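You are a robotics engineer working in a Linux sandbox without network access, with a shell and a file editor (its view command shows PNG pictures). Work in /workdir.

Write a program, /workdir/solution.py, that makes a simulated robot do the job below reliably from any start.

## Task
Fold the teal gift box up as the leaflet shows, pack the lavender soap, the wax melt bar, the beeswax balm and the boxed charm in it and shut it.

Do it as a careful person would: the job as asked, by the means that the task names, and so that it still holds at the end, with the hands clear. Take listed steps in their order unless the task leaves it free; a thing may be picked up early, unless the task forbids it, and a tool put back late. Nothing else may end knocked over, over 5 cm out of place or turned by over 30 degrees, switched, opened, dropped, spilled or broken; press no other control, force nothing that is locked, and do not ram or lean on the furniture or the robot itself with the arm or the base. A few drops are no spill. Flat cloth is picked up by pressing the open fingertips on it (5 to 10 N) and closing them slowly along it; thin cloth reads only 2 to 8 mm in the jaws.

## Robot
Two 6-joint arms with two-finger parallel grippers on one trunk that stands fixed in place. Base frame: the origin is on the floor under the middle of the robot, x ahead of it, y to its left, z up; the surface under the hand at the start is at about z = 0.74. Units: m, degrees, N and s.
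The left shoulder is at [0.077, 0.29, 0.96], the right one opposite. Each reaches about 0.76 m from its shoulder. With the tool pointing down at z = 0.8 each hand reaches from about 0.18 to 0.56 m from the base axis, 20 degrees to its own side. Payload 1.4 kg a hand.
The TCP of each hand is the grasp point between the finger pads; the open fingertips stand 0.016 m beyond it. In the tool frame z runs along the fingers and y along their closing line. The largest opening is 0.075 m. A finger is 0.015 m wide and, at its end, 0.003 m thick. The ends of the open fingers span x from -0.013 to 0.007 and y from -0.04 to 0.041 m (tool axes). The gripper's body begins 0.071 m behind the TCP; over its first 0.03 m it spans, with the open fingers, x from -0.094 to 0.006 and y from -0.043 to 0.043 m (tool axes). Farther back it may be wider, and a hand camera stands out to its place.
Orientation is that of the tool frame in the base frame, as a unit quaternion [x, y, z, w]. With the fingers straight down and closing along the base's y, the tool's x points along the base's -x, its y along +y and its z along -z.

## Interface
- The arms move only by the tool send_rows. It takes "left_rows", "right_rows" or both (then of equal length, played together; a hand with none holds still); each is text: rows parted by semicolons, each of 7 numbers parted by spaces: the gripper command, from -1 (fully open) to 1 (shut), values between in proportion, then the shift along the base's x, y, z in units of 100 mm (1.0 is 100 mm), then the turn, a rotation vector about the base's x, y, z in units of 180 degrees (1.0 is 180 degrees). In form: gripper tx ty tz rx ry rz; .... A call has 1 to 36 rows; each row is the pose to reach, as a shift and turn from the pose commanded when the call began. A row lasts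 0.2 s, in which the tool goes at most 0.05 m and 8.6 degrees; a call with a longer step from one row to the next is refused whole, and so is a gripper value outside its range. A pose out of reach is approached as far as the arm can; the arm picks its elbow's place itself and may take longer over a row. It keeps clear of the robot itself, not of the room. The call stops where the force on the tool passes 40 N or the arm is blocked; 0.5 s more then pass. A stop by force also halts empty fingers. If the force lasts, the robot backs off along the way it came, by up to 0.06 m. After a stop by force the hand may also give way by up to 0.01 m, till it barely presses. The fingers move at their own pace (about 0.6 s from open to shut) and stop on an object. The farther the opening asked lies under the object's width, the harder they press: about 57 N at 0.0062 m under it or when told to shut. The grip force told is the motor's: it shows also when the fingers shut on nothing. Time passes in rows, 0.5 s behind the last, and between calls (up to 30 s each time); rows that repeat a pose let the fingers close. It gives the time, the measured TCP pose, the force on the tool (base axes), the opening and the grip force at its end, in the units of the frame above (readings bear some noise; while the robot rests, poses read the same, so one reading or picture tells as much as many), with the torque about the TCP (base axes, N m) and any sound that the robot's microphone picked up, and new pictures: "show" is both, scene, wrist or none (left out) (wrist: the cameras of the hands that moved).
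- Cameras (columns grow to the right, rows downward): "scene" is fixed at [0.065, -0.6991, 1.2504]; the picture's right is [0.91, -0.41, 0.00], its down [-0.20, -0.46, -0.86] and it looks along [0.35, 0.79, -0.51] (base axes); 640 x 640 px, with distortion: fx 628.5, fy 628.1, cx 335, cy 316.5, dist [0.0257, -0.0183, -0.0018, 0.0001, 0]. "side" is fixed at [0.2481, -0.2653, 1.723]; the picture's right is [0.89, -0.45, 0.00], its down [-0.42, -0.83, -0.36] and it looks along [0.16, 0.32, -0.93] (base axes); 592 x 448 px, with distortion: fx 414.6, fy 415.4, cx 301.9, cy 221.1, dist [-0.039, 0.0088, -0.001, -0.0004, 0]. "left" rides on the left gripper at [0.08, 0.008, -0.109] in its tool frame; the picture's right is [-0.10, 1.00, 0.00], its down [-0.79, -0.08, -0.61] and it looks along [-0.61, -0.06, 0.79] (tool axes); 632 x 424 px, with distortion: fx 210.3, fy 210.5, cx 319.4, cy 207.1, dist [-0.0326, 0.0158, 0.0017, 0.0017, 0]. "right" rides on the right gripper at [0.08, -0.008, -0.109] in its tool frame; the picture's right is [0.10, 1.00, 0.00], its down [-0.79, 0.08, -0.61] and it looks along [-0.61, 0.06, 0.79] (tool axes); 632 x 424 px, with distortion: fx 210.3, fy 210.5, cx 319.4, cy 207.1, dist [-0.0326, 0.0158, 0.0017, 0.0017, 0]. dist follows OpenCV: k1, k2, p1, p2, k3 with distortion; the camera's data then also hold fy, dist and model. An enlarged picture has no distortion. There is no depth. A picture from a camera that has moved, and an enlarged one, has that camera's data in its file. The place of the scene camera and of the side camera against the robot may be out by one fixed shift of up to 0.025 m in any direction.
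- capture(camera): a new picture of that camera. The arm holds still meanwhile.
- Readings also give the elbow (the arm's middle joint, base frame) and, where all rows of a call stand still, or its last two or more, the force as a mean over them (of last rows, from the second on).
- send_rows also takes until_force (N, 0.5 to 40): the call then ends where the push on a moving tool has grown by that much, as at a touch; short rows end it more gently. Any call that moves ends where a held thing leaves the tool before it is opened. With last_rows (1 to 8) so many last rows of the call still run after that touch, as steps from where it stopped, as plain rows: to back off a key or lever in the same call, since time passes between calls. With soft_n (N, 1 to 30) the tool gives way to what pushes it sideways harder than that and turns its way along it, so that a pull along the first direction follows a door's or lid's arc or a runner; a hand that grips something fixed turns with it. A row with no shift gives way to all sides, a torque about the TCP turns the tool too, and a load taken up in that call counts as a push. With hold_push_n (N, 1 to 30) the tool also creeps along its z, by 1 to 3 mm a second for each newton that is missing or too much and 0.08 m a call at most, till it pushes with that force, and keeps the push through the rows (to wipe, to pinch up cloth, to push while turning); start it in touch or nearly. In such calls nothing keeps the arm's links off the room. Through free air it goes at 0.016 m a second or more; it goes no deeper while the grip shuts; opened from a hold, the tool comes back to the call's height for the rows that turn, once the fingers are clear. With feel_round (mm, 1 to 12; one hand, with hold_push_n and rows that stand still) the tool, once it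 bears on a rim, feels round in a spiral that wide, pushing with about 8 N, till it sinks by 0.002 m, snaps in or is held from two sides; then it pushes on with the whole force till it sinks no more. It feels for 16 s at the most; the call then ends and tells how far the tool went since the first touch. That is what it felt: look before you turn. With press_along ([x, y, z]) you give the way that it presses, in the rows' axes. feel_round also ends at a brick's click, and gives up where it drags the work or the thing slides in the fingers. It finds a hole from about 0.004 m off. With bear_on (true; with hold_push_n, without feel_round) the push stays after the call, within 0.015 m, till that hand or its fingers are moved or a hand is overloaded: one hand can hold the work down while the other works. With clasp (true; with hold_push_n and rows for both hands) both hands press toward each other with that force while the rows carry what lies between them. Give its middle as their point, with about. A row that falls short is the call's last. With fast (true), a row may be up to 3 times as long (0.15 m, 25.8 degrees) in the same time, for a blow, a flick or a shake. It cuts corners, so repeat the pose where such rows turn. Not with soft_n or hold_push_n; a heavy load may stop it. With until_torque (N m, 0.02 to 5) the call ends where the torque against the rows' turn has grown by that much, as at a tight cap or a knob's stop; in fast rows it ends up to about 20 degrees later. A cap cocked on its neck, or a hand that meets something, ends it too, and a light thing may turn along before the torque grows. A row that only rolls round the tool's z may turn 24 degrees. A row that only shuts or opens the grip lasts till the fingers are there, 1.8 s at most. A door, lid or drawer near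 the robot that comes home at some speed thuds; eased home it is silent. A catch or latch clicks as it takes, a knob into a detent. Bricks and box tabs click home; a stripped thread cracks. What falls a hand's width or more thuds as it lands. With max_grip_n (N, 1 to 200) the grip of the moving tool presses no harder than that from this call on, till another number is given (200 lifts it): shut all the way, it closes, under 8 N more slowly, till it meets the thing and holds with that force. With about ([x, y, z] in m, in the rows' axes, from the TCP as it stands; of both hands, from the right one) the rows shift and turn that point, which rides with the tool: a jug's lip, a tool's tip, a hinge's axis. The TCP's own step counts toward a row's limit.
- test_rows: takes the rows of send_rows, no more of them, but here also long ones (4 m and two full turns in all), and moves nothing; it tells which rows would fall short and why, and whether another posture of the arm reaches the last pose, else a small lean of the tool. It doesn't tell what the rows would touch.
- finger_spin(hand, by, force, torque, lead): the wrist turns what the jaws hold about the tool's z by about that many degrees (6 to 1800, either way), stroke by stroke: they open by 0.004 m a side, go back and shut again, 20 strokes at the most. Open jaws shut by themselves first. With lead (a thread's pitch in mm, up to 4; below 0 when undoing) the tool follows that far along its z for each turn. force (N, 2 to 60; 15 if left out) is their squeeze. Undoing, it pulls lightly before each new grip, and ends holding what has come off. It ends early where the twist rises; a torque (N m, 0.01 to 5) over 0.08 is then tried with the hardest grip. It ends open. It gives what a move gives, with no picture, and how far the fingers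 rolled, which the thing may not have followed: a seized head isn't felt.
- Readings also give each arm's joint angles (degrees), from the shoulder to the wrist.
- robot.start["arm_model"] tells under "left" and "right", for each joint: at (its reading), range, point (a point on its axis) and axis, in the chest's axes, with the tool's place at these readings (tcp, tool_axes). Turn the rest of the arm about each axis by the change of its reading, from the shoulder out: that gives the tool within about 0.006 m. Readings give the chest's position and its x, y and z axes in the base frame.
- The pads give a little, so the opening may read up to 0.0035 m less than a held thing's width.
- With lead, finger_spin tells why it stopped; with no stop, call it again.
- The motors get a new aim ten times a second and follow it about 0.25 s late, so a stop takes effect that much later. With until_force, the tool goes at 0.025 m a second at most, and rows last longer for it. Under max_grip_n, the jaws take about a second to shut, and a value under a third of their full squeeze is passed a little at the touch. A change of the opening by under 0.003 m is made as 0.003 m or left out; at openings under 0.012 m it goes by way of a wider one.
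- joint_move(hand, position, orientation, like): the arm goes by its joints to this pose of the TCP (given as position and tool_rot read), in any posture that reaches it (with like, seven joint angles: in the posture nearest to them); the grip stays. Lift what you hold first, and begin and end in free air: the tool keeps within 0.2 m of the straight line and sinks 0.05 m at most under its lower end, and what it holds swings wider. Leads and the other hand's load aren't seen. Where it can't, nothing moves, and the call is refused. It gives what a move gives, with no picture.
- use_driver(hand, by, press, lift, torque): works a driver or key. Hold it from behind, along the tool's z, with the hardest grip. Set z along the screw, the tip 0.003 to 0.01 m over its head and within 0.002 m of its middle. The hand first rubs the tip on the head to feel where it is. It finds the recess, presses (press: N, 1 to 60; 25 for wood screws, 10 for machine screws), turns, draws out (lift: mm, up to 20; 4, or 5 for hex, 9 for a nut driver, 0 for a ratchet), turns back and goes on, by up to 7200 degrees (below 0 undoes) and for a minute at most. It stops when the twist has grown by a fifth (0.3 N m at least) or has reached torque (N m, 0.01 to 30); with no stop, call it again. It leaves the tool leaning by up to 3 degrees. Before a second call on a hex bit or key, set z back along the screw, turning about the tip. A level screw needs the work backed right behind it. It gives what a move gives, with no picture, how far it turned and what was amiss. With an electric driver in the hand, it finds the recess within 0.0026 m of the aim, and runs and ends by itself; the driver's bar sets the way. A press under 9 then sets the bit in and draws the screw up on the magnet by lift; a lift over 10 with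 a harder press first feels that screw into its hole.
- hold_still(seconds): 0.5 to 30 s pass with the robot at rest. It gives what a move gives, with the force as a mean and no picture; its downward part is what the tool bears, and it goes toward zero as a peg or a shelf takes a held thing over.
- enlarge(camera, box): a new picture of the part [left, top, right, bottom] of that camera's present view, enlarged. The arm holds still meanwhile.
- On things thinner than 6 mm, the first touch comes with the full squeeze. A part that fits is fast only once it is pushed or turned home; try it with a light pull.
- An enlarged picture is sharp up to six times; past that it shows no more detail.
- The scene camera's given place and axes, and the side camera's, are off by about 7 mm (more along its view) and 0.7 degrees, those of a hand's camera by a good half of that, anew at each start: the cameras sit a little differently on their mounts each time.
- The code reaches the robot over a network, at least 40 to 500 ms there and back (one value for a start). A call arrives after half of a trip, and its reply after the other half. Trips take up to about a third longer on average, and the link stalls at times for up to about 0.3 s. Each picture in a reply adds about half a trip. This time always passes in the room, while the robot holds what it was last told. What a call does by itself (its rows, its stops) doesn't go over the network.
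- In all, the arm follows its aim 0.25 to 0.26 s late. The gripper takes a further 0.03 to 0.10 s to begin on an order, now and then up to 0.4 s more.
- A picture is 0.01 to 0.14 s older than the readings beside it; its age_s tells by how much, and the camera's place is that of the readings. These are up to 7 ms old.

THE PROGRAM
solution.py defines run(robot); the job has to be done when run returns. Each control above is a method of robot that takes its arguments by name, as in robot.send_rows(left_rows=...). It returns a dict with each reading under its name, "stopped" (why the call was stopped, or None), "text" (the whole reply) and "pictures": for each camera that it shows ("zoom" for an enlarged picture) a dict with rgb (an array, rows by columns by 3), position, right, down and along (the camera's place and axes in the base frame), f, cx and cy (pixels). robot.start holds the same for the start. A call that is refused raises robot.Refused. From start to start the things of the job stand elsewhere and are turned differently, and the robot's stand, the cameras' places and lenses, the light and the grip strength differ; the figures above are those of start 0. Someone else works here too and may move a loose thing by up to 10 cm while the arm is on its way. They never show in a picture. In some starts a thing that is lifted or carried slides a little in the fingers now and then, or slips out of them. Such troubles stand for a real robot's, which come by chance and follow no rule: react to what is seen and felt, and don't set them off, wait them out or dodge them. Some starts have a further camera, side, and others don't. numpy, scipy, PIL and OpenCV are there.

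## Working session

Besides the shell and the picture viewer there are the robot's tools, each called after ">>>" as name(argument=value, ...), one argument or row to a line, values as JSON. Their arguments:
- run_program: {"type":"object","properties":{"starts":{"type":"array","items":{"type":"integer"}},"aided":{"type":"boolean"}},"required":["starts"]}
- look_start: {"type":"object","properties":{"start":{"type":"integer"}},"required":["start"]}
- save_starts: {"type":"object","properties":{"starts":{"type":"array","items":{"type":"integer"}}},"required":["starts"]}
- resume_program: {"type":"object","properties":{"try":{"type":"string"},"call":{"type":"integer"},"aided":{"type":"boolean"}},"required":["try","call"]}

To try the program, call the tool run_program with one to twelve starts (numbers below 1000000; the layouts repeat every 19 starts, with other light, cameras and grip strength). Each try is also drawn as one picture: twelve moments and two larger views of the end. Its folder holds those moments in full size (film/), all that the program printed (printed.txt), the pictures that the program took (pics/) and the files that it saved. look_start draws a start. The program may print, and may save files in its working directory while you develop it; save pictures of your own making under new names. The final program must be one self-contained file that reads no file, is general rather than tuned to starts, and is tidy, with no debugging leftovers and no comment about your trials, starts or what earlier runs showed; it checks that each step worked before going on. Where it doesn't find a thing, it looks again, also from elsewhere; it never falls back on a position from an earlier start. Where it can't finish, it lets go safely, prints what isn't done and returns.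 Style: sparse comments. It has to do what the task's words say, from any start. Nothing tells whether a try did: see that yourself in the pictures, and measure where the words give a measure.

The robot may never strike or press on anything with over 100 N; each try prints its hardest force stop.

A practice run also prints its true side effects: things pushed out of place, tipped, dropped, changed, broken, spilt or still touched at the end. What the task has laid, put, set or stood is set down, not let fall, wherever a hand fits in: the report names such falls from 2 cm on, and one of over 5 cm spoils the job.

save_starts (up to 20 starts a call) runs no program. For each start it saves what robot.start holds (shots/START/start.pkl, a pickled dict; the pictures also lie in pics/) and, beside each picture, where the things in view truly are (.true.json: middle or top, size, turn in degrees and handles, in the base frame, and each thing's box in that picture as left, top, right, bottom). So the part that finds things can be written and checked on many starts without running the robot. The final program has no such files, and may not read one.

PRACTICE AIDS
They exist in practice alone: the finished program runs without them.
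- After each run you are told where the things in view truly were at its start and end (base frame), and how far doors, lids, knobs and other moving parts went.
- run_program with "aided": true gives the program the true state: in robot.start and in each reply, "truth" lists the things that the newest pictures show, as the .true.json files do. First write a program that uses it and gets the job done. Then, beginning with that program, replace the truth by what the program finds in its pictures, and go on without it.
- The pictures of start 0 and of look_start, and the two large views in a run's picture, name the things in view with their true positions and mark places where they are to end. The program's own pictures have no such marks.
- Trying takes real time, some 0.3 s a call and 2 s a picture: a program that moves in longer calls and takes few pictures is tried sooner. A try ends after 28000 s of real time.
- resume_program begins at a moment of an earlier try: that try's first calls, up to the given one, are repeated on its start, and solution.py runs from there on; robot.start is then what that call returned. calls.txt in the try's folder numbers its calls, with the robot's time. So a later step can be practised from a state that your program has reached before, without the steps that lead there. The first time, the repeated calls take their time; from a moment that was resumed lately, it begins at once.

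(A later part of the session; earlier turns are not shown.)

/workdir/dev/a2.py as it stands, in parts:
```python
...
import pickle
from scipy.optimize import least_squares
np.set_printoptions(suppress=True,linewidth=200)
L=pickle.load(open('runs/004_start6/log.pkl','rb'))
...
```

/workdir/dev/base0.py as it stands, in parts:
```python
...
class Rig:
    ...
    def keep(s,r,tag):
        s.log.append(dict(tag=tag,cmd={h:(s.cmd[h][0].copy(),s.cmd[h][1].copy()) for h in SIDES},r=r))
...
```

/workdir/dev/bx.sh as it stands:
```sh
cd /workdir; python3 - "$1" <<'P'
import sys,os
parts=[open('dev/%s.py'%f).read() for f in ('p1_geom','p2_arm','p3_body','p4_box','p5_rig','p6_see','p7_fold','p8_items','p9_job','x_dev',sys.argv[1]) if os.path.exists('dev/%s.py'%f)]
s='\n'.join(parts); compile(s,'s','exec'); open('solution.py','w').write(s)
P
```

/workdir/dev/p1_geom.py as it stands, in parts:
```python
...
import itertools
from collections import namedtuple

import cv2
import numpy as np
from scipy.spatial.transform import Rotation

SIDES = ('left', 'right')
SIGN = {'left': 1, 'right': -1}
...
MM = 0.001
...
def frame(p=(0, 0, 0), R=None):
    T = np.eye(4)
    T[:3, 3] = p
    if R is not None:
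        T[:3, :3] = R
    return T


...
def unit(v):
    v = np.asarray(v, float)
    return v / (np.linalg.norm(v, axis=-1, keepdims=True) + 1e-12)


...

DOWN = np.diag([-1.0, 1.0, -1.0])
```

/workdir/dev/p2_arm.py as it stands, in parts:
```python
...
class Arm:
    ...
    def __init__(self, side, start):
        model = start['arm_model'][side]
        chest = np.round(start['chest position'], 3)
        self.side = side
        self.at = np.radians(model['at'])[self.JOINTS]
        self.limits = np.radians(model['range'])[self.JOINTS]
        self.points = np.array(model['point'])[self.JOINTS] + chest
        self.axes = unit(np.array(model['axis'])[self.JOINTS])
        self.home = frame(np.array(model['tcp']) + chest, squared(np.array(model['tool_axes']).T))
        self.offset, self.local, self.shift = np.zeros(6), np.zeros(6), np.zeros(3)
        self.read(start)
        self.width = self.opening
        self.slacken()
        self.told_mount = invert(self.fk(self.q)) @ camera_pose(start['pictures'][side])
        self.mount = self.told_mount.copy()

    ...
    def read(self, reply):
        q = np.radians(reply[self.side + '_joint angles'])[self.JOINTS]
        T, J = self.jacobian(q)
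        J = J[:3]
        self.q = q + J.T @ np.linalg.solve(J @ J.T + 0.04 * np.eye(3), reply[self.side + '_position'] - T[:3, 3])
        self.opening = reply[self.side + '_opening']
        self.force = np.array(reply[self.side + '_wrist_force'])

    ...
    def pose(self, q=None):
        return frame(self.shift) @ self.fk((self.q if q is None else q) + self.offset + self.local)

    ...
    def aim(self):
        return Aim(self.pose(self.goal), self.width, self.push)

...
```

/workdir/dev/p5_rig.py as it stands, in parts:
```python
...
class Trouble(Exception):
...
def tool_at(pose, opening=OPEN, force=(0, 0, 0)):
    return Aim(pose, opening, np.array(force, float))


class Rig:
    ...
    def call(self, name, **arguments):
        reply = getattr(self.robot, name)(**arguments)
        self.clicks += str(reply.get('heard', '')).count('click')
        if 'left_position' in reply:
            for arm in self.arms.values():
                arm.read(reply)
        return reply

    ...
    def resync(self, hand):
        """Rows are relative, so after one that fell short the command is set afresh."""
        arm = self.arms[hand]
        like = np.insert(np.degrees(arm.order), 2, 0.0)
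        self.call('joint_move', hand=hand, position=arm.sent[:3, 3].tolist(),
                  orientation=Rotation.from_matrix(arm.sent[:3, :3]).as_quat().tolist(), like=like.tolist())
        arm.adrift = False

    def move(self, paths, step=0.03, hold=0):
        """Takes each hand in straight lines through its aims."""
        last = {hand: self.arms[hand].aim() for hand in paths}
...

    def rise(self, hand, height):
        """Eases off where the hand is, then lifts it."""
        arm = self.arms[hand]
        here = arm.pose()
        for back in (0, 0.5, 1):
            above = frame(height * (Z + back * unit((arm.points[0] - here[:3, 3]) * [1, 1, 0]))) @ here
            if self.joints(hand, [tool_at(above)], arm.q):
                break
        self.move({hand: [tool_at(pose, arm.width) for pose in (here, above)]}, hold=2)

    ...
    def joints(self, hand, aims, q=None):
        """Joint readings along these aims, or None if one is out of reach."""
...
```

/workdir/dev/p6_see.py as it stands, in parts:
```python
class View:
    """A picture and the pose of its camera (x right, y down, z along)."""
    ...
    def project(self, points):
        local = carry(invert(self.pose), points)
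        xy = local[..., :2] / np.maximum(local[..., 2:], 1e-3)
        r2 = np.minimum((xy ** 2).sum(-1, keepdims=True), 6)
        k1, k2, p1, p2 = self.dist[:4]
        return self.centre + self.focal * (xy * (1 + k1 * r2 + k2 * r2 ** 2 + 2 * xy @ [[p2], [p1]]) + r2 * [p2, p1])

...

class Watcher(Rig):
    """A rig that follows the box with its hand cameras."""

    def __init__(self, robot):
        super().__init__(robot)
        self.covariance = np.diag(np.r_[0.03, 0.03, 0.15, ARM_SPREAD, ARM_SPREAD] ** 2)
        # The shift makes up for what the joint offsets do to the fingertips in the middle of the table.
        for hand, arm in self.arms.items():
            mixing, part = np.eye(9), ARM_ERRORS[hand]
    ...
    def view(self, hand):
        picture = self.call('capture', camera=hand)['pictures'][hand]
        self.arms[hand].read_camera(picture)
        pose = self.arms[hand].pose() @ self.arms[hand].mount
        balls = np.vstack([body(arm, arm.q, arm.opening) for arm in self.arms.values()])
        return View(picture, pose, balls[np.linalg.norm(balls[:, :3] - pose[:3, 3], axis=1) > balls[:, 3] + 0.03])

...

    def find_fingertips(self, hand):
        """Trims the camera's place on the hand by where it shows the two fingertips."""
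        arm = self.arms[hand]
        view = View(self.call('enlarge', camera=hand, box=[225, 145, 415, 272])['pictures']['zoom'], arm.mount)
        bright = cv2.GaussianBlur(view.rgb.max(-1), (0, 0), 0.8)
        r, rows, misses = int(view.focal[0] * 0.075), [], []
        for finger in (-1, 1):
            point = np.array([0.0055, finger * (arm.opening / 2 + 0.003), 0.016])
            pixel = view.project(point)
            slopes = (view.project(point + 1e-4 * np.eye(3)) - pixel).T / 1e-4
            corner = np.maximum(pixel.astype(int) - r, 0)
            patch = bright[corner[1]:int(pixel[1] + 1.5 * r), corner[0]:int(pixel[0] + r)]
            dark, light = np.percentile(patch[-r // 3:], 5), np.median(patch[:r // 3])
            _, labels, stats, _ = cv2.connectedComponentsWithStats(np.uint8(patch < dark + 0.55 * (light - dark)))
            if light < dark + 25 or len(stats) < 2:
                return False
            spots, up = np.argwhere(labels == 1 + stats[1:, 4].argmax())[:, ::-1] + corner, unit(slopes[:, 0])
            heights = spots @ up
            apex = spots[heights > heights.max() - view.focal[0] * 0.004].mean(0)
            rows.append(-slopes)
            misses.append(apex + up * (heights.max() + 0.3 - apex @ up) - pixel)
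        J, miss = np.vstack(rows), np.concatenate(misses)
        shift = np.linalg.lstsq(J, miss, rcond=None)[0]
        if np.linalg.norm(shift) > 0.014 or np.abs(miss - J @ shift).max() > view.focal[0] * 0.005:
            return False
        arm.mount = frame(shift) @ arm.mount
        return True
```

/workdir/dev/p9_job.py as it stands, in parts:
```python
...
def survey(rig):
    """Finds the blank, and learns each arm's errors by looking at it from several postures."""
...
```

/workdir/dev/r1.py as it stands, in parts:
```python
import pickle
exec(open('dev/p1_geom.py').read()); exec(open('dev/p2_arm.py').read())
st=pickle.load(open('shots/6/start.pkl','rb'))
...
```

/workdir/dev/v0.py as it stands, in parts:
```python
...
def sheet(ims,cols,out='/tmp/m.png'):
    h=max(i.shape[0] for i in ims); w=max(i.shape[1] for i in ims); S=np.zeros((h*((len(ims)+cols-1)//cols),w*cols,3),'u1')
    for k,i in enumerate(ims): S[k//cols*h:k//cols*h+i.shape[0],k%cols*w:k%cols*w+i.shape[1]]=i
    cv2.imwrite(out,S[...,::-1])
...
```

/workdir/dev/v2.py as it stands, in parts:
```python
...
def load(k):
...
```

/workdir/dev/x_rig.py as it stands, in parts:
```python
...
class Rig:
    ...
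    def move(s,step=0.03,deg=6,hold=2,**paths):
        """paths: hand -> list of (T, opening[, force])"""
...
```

View /tmp/m.png

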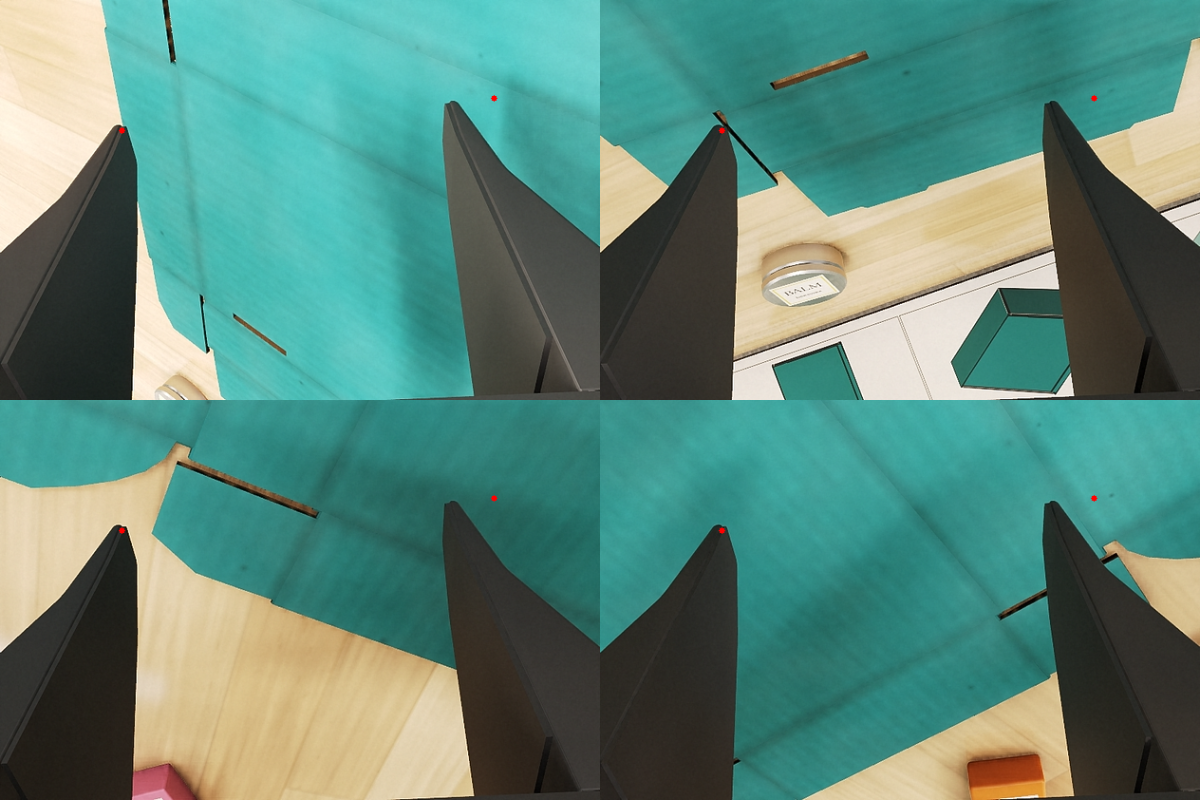

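```bash
cd /workdir/dev; mkdir -p bak1; cp p*.py x_dev.py bak1/; python3 - <<'E'
import re
def sub(f,a,b,n=1):
    s=open(f).read(); assert s.count(a)>=1,(f,a); open(f,'w').write(s.replace(a,b) if n==0 else s.replace(a,b,n))
# geometry
sub('p1_geom.py',"DOWN = np.diag([-1.0, 1.0, -1.0])\n\n\nDOWN = np.diag([-1.0, 1.0, -1.0])\n","DOWN = np.diag([-1.0, 1.0, -1.0])\n")
sub('p1_geom.py',"from collections import namedtuple\n","from collections import namedtuple\nfrom contextlib import suppress\n")
# rig
sub('p5_rig.py',"""        reply = getattr(self.robot, name)(**arguments)
""","""        try:
            reply = getattr(self.robot, name)(**arguments)
        except self.robot.Refused as refusal:
            raise Trouble(refusal) from None
""")
sub('p5_rig.py',"""        self.call('joint_move', hand=hand, position=arm.sent[:3, 3].tolist(),
                  orientation=Rotation.from_matrix(arm.sent[:3, :3]).as_quat().tolist(), like=like.tolist())
        arm.adrift = False
""","""        arm.adrift = False
        self.call('joint_move', hand=hand, position=arm.sent[:3, 3].tolist(),
                  orientation=Rotation.from_matrix(arm.sent[:3, :3]).as_quat().tolist(), like=like.tolist())
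""")
sub('p5_rig.py','''    def rise(self, hand, height):
        """Eases off where the hand is, then lifts it."""
        arm = self.arms[hand]
        here = arm.pose()
        for back in (0, 0.5, 1):
            above = frame(height * (Z + back * unit((arm.points[0] - here[:3, 3]) * [1, 1, 0]))) @ here
            if self.joints(hand, [tool_at(above)], arm.q):
                break
''','''    def rise(self, hand, height, along_fingers=False):
        """Eases off where the hand is, then lifts it."""
        arm = self.arms[hand]
        here = arm.pose()
        way = -here[:3, 2] if along_fingers else Z
        for back in (0, 0.5, 1):
            above = frame(height * (way + back * unit((arm.points[0] - here[:3, 3]) * [1, 1, 0]))) @ here
            if self.joints(hand, [tool_at(above)], arm.q):
                break
''')
# fingertips
s=open('p6_see.py').read()
i=s.index('    def find_fingertips')
s=s[:i]+'''    def find_fingertips(self, hand):
        """Trims the camera's place on the hand by where it shows the two fingertips."""
        arm = self.arms[hand]
        picture = self.call('enlarge', camera=hand, box=[225, 145, 415, 272])['pictures']['zoom']
        shift = fingertip_shift(View(picture, arm.mount), arm.opening)
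        if shift is not None:
            arm.mounts.append(arm.mount[:3, 3] + shift)
            arm.mount = frame(np.median(arm.mounts, 0), arm.mount[:3, :3])
'''
s=s.replace('''class Watcher(Rig):''','''def fingertip_shift(view, opening):
    """The shift of a hand's camera, in tool axes, that explains where the dark fingertips appear."""
    bright = cv2.GaussianBlur(view.rgb.max(-1) + np.maximum(view.rgb[..., 1] - view.rgb[..., 0], 0), (0, 0), 0.8)
    r, rows, misses = int(view.focal[0] * 0.11), [], []
    for finger in (-1, 1):
        point = np.array([0.0055, finger * (opening / 2 + 0.003), 0.016])
        pixel = view.project(point)
        slopes = (view.project(point + 1e-4 * np.eye(3)) - pixel).T / 1e-4
        corner = np.maximum(pixel.astype(int) - r, 0)
        patch = bright[corner[1]:int(pixel[1] + 1.5 * r), corner[0]:int(pixel[0] + r)]
        dark, light = np.percentile(patch[-r // 3:], 5), np.median(patch[:r // 3])
        mask = cv2.morphologyEx(np.uint8(patch < dark + 0.45 * (light - dark)), cv2.MORPH_OPEN, np.ones((3, 3)))
        _, labels, stats, _ = cv2.connectedComponentsWithStats(mask)
        if light < dark + 25 or len(stats) < 2:
            return None
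        spots, up = np.argwhere(labels == 1 + stats[1:, 4].argmax())[:, ::-1] + corner, unit(slopes[:, 0])
        heights = spots @ up
        apex = spots[heights > heights.max() - view.focal[0] * 0.004].mean(0)
        rows.append(-slopes)
        misses.append(apex + up * (heights.max() + 0.6 - apex @ up) - pixel)
    J, miss = np.vstack(rows), np.concatenate(misses)
    shift = np.linalg.lstsq(J, miss, rcond=None)[0]
    return shift if np.linalg.norm(shift) < 0.025 and np.abs(miss - J @ shift).max() < view.focal[0] * 0.006 else None


class Watcher(Rig):''')
open('p6_see.py','w').write(s)
sub('p2_arm.py',"self.mount = self.told_mount.copy()","self.mount, self.mounts = self.told_mount.copy(), []")
E
cd /workdir; sh dev/bx.sh e16; cat > dev/c5.py <<'E'
exec(open('/workdir/dev/v0.py').read())
import sys
for run in sys.argv[1:]:
    L=pickle.load(open(f'/workdir/runs/{run}/log.pkl','rb')); d=pickle.load(open(f'/workdir/runs/{run}/survey.pkl','rb'))
    for k,l in enumerate(L[:32]):
        if l['name']=='enlarge':
            p=l['r']['pictures']['zoom']; h=min(SIDES,key=lambda h:np.linalg.norm(l['pose'][h][:3,3]-p['position'])); a=d['arms'][h]
            op=[m['r'][h+'_opening'] for m in L[:k] if h+'_opening' in m['r']][-1]; m=a['told_mount'].copy(); out=[]
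            for _ in range(2):
                s=fingertip_shift(View(p,m),op)
                if s is not None: m=frame(s)@m
                out.append(None if s is None else (m-a['told_mount'])[:3,3]*1000)
            print(run,h,out,'old',(a['mount']-a['told_mount'])[:3,3]*1000)
E
python3 dev/c5.py 065_start3 065_start7 065_start0
```

```text
Traceback (most recent call last):
  File "<stdin>", line 5, in <module>
  File "<stdin>", line 3, in sub
AssertionError: ('p1_geom.py', 'DOWN = np.diag([-1.0, 1.0, -1.0])\n\n\nDOWN = np.diag([-1.0, 1.0, -1.0])\n')
Traceback (most recent call last):
  File "/workdir/dev/c5.py", line 10, in <module>
    s=fingertip_shift(View(p,m),op)
      ^^^^^^^^^^^^^^^
NameError: name 'fingertip_shift' is not defined
```

```bash
cd /workdir/dev; cat > ed.py <<'E'
def sub(f,a,b,n=1):
    f='/workdir/dev/'+f; s=open(f).read(); assert s.count(a)>=1,(f,a); open(f,'w').write(s.replace(a,b) if n==0 else s.replace(a,b,n))
def cut(f,a,b,new):
    "replace from the start of a up to (not including) b; b None = end"
    f='/workdir/dev/'+f; s=open(f).read(); i=s.index(a); j=len(s) if b is None else s.index(b,i+1); open(f,'w').write(s[:i]+new+s[j:])
E
python3 - <<'E'
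from ed import *
sub('p2_arm.py',"\nDOWN = np.diag([-1.0, 1.0, -1.0])\n\n","")
sub('p1_geom.py',"from collections import namedtuple\n","from collections import namedtuple\nfrom contextlib import suppress\n")
sub('p5_rig.py',"""        reply = getattr(self.robot, name)(**arguments)
""","""        try:
            reply = getattr(self.robot, name)(**arguments)
        except self.robot.Refused as refusal:
            raise Trouble(refusal) from None
""")
sub('p5_rig.py',"""        self.call('joint_move', hand=hand, position=arm.sent[:3, 3].tolist(),
                  orientation=Rotation.from_matrix(arm.sent[:3, :3]).as_quat().tolist(), like=like.tolist())
        arm.adrift = False
""","""        arm.adrift = False
        self.call('joint_move', hand=hand, position=arm.sent[:3, 3].tolist(),
                  orientation=Rotation.from_matrix(arm.sent[:3, :3]).as_quat().tolist(), like=like.tolist())
""")
cut('p5_rig.py','    def rise(','            if self.joints(hand, [tool_at(above)]','''    def rise(self, hand, height, along_fingers=False):
        """Eases off where the hand is, then lifts it."""
        arm = self.arms[hand]
        here = arm.pose()
        way = -here[:3, 2] if along_fingers else Z
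        for back in (0, 0.5, 1):
            above = frame(height * (way + back * unit((arm.points[0] - here[:3, 3]) * [1, 1, 0]))) @ here
''')
cut('p6_see.py','    def find_fingertips',None,'''    def find_fingertips(self, hand):
        """Trims the camera's place on the hand by where it shows the two fingertips."""
        arm = self.arms[hand]
        picture = self.call('enlarge', camera=hand, box=[225, 145, 415, 272])['pictures']['zoom']
        shift = fingertip_shift(View(picture, arm.mount), arm.opening)
        if shift is not None:
            arm.mounts.append(arm.mount[:3, 3] + shift)
            arm.mount = frame(np.median(arm.mounts, 0), arm.mount[:3, :3])
''')
sub('p6_see.py','class Watcher(Rig):','''def fingertip_shift(view, opening):
    """The shift of a hand's camera, in tool axes, that explains where the dark fingertips appear."""
    bright = cv2.GaussianBlur(view.rgb.max(-1) + np.maximum(view.rgb[..., 1] - view.rgb[..., 0], 0), (0, 0), 0.8)
    r, rows, misses = int(view.focal[0] * 0.11), [], []
    for finger in (-1, 1):
        point = np.array([0.0055, finger * (opening / 2 + 0.003), 0.016])
        pixel = view.project(point)
        slopes = (view.project(point + 1e-4 * np.eye(3)) - pixel).T / 1e-4
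        corner = np.maximum(pixel.astype(int) - r, 0)
        patch = bright[corner[1]:int(pixel[1] + 1.5 * r), corner[0]:int(pixel[0] + r)]
        dark, light = np.percentile(patch[-r // 3:], 5), np.median(patch[:r // 3])
        mask = cv2.morphologyEx(np.uint8(patch < dark + 0.45 * (light - dark)), cv2.MORPH_OPEN, np.ones((3, 3)))
        _, labels, stats, _ = cv2.connectedComponentsWithStats(mask)
        if light < dark + 25 or len(stats) < 2:
            return None
        spots, up = np.argwhere(labels == 1 + stats[1:, 4].argmax())[:, ::-1] + corner, unit(slopes[:, 0])
        heights = spots @ up
        apex = spots[heights > heights.max() - view.focal[0] * 0.004].mean(0)
        rows.append(-slopes)
        misses.append(apex + up * (heights.max() + 0.6 - apex @ up) - pixel)
    J, miss = np.vstack(rows), np.concatenate(misses)
    shift = np.linalg.lstsq(J, miss, rcond=None)[0]
    return shift if np.linalg.norm(shift) < 0.025 and np.abs(miss - J @ shift).max() < view.focal[0] * 0.006 else None


class Watcher(Rig):''')
sub('p2_arm.py',"self.mount = self.told_mount.copy()","self.mount, self.mounts = self.told_mount.copy(), []")
E
cd /workdir; sh dev/bx.sh e16; python3 dev/c5.py 065_start3 065_start7 065_start0 | sed 's/array//g'
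```

```text
065_start3 left [([  5.88,   5.53, -11.67]), ([  6.59,   6.17, -13.06])] old [0. 0. 0.]
065_start3 left [None, None] old [0. 0. 0.]
065_start3 left [([  5.83,   5.55, -11.6 ]), ([  6.63,   6.26, -13.14])] old [0. 0. 0.]
065_start3 left [([  5.79,   5.56, -11.58]), ([  6.48,   6.2 , -12.94])] old [0. 0. 0.]
065_start3 right [None, None] old [ 3.82 -2.33 -7.47]
065_start3 right [None, None] old [ 3.82 -2.33 -7.47]
065_start3 right [([ 3.97, -2.33, -7.63]), ([ 4.33, -2.55, -8.29])] old [ 3.82 -2.33 -7.47]
065_start7 left [None, None] old [-4.19  3.19  2.63]
065_start7 left [([-4.16,  3.07,  2.52]), ([-4.11,  3.05,  2.58])] old [-4.19  3.19  2.63]
065_start7 right [([ 8.67, -1.99, -8.28]), ([ 9.55, -2.24, -9.2 ])] old [ 8.63 -1.97 -8.36]
065_start0 left [None, None] old [ 2.75  0.26 -7.24]
065_start0 right [([-2.13, -0.22,  3.57]), ([-2.15, -0.21,  3.61])] old [-2.07 -0.1   3.52]
```

```bash
cd /workdir; cat > dev/c6.py <<'E'
exec(open('/workdir/dev/v0.py').read())
import sys
ims=[];keep=[]
for run in sys.argv[1:]:
    L=pickle.load(open(f'/workdir/runs/{run}/log.pkl','rb')); d=pickle.load(open(f'/workdir/runs/{run}/survey.pkl','rb'))
    for k,l in enumerate(L[:32]):
        if l['name']=='enlarge':
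            p=l['r']['pictures']['zoom']; h=min(SIDES,key=lambda h:np.linalg.norm(l['pose'][h][:3,3]-p['position'])); a=d['arms'][h]
            op=[m['r'][h+'_opening'] for m in L[:k] if h+'_opening' in m['r']][-1]; m=a['told_mount'].copy(); keep.append((run,h,p,m,op))
            if fingertip_shift(View(p,m),op) is None: ims.append(cv2.resize(p['rgb'],(420,280)))
sheet(ims,3); pickle.dump(keep,open('/workdir/dev/zooms.pkl','wb'))
E
python3 dev/c6.py 065_start3 065_start7 065_start0
```

```text
(no output)
```

View /tmp/m.png

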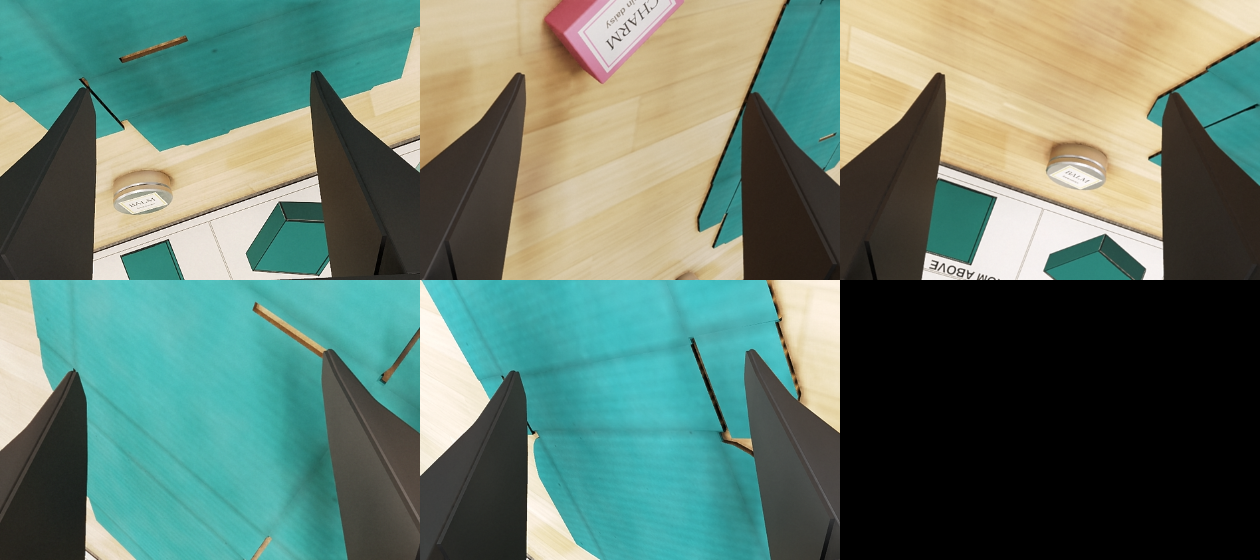

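```bash
cd /workdir/dev; python3 - <<'E'
from ed import *
sub('p2_arm.py',"self.mount, self.mounts = self.told_mount.copy(), []","self.mount = self.told_mount.copy()")
cut('p6_see.py','    def find_fingertips',None,'''    def trim_cameras(self):
        """Finds each camera's place on its hand from the fingertips, seen against changing ground."""
        pictures = {hand: [] for hand in SIDES}
        for shift in (0.02, 0.02, -0.04):
            self.move({hand: [tool_at(frame(shift * (X + SIGN[hand] * Y)) @ arm.aim().pose)]
                       for hand, arm in self.arms.items()}, hold=2)
            for hand in SIDES:
                pictures[hand].append(self.call('enlarge', camera=hand, box=[225, 145, 415, 272])['pictures']['zoom'])
        for hand, arm in self.arms.items():
            brightest = pictures[hand][0] | {'rgb': np.max([picture['rgb'] for picture in pictures[hand]], 0)}
            arm.mount = trimmed_mount(View(brightest, arm.told_mount), arm.opening)
''')
cut('p6_see.py','def fingertip_shift','class Watcher','''def apex(view, point):
    """The pixel of the dark fingertip that is expected at this point."""
    pixel, r = view.project(point), int(view.focal[0] * 0.11)
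    corner, up = np.maximum(pixel.astype(int) - r, 0), unit(view.project(point + MM * X) - pixel)
    patch = cv2.GaussianBlur(view.rgb.max(-1), (0, 0), 0.8)[corner[1]:int(pixel[1] + 1.5 * r), corner[0]:int(pixel[0] + r)]
    dark, light = np.percentile(patch[-r // 3:], 5), np.median(patch[:r // 3])
    _, labels, stats, _ = cv2.connectedComponentsWithStats(np.uint8(patch < dark + 0.55 * (light - dark)))
    if light < dark + 25 or len(stats) < 2:
        raise Trouble('the fingertips are not seen')
    spots = np.argwhere(labels == 1 + stats[1:, 4].argmax())[:, ::-1] + corner
    heights = spots @ up
    top = spots[heights > heights.max() - view.focal[0] * 0.004].mean(0)
    return top + up * (heights.max() + 0.3 - top @ up)


def trimmed_mount(view, opening):
    """The pose of a hand's camera, in tool axes, that explains where the fingertips appear."""
    tips = np.array([[0.0055, finger * (opening / 2 + 0.003), 0.016] for finger in (-1, 1)])
    seen = np.array([apex(view, tip) for tip in tips])
    fit = least_squares(lambda shift: (view.project(tips - MM * shift) - seen).ravel(), np.zeros(3))
    if np.linalg.norm(fit.x) > 28 or np.abs(fit.fun).max() > view.focal[0] * 0.007:
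        raise Trouble('the fingertips are not where they should be')
    return frame(MM * fit.x) @ view.pose


''')
sub('p1_geom.py',"from scipy.spatial","from scipy.optimize import least_squares\nfrom scipy.spatial")
E
cd /workdir; sh dev/bx.sh e16; cat > dev/c6.py <<'E'
exec(open('/workdir/dev/v0.py').read())
K=pickle.load(open('/workdir/dev/zooms.pkl','rb'))
for key in sorted({k[:2] for k in K}):
    G=[k for k in K if k[:2]==key]
    for sel in (G[:2],G[:3]):
        p=sel[0][2]|{'rgb':np.max([k[2]['rgb'] for k in sel],0)}
        try: print(key,len(sel),(trimmed_mount(View(p,G[0][3]),G[0][4])-G[0][3])[:3,3]*1000)
        except Trouble as e: print(key,e)
E
python3 dev/c6.py
```

```text
('065_start0', 'left') 1 [ 3.    0.35 -7.84]
('065_start0', 'left') 1 [ 3.    0.35 -7.84]
('065_start0', 'right') 1 [-2.18 -0.03  3.54]
('065_start0', 'right') 1 [-2.18 -0.03  3.54]
('065_start3', 'left') 2 [  6.6    6.04 -12.88]
('065_start3', 'left') 3 [  6.56   6.06 -12.81]
('065_start3', 'right') the fingertips are not where they should be
('065_start3', 'right') 3 [ 3.98 -2.44 -7.86]
('065_start7', 'left') 2 [-4.11  3.02  2.61]
('065_start7', 'left') 2 [-4.11  3.02  2.61]
('065_start7', 'right') 1 [ 9.43 -2.2  -9.12]
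('065_start7', 'right') 1 [ 9.43 -2.2  -9.12]
```

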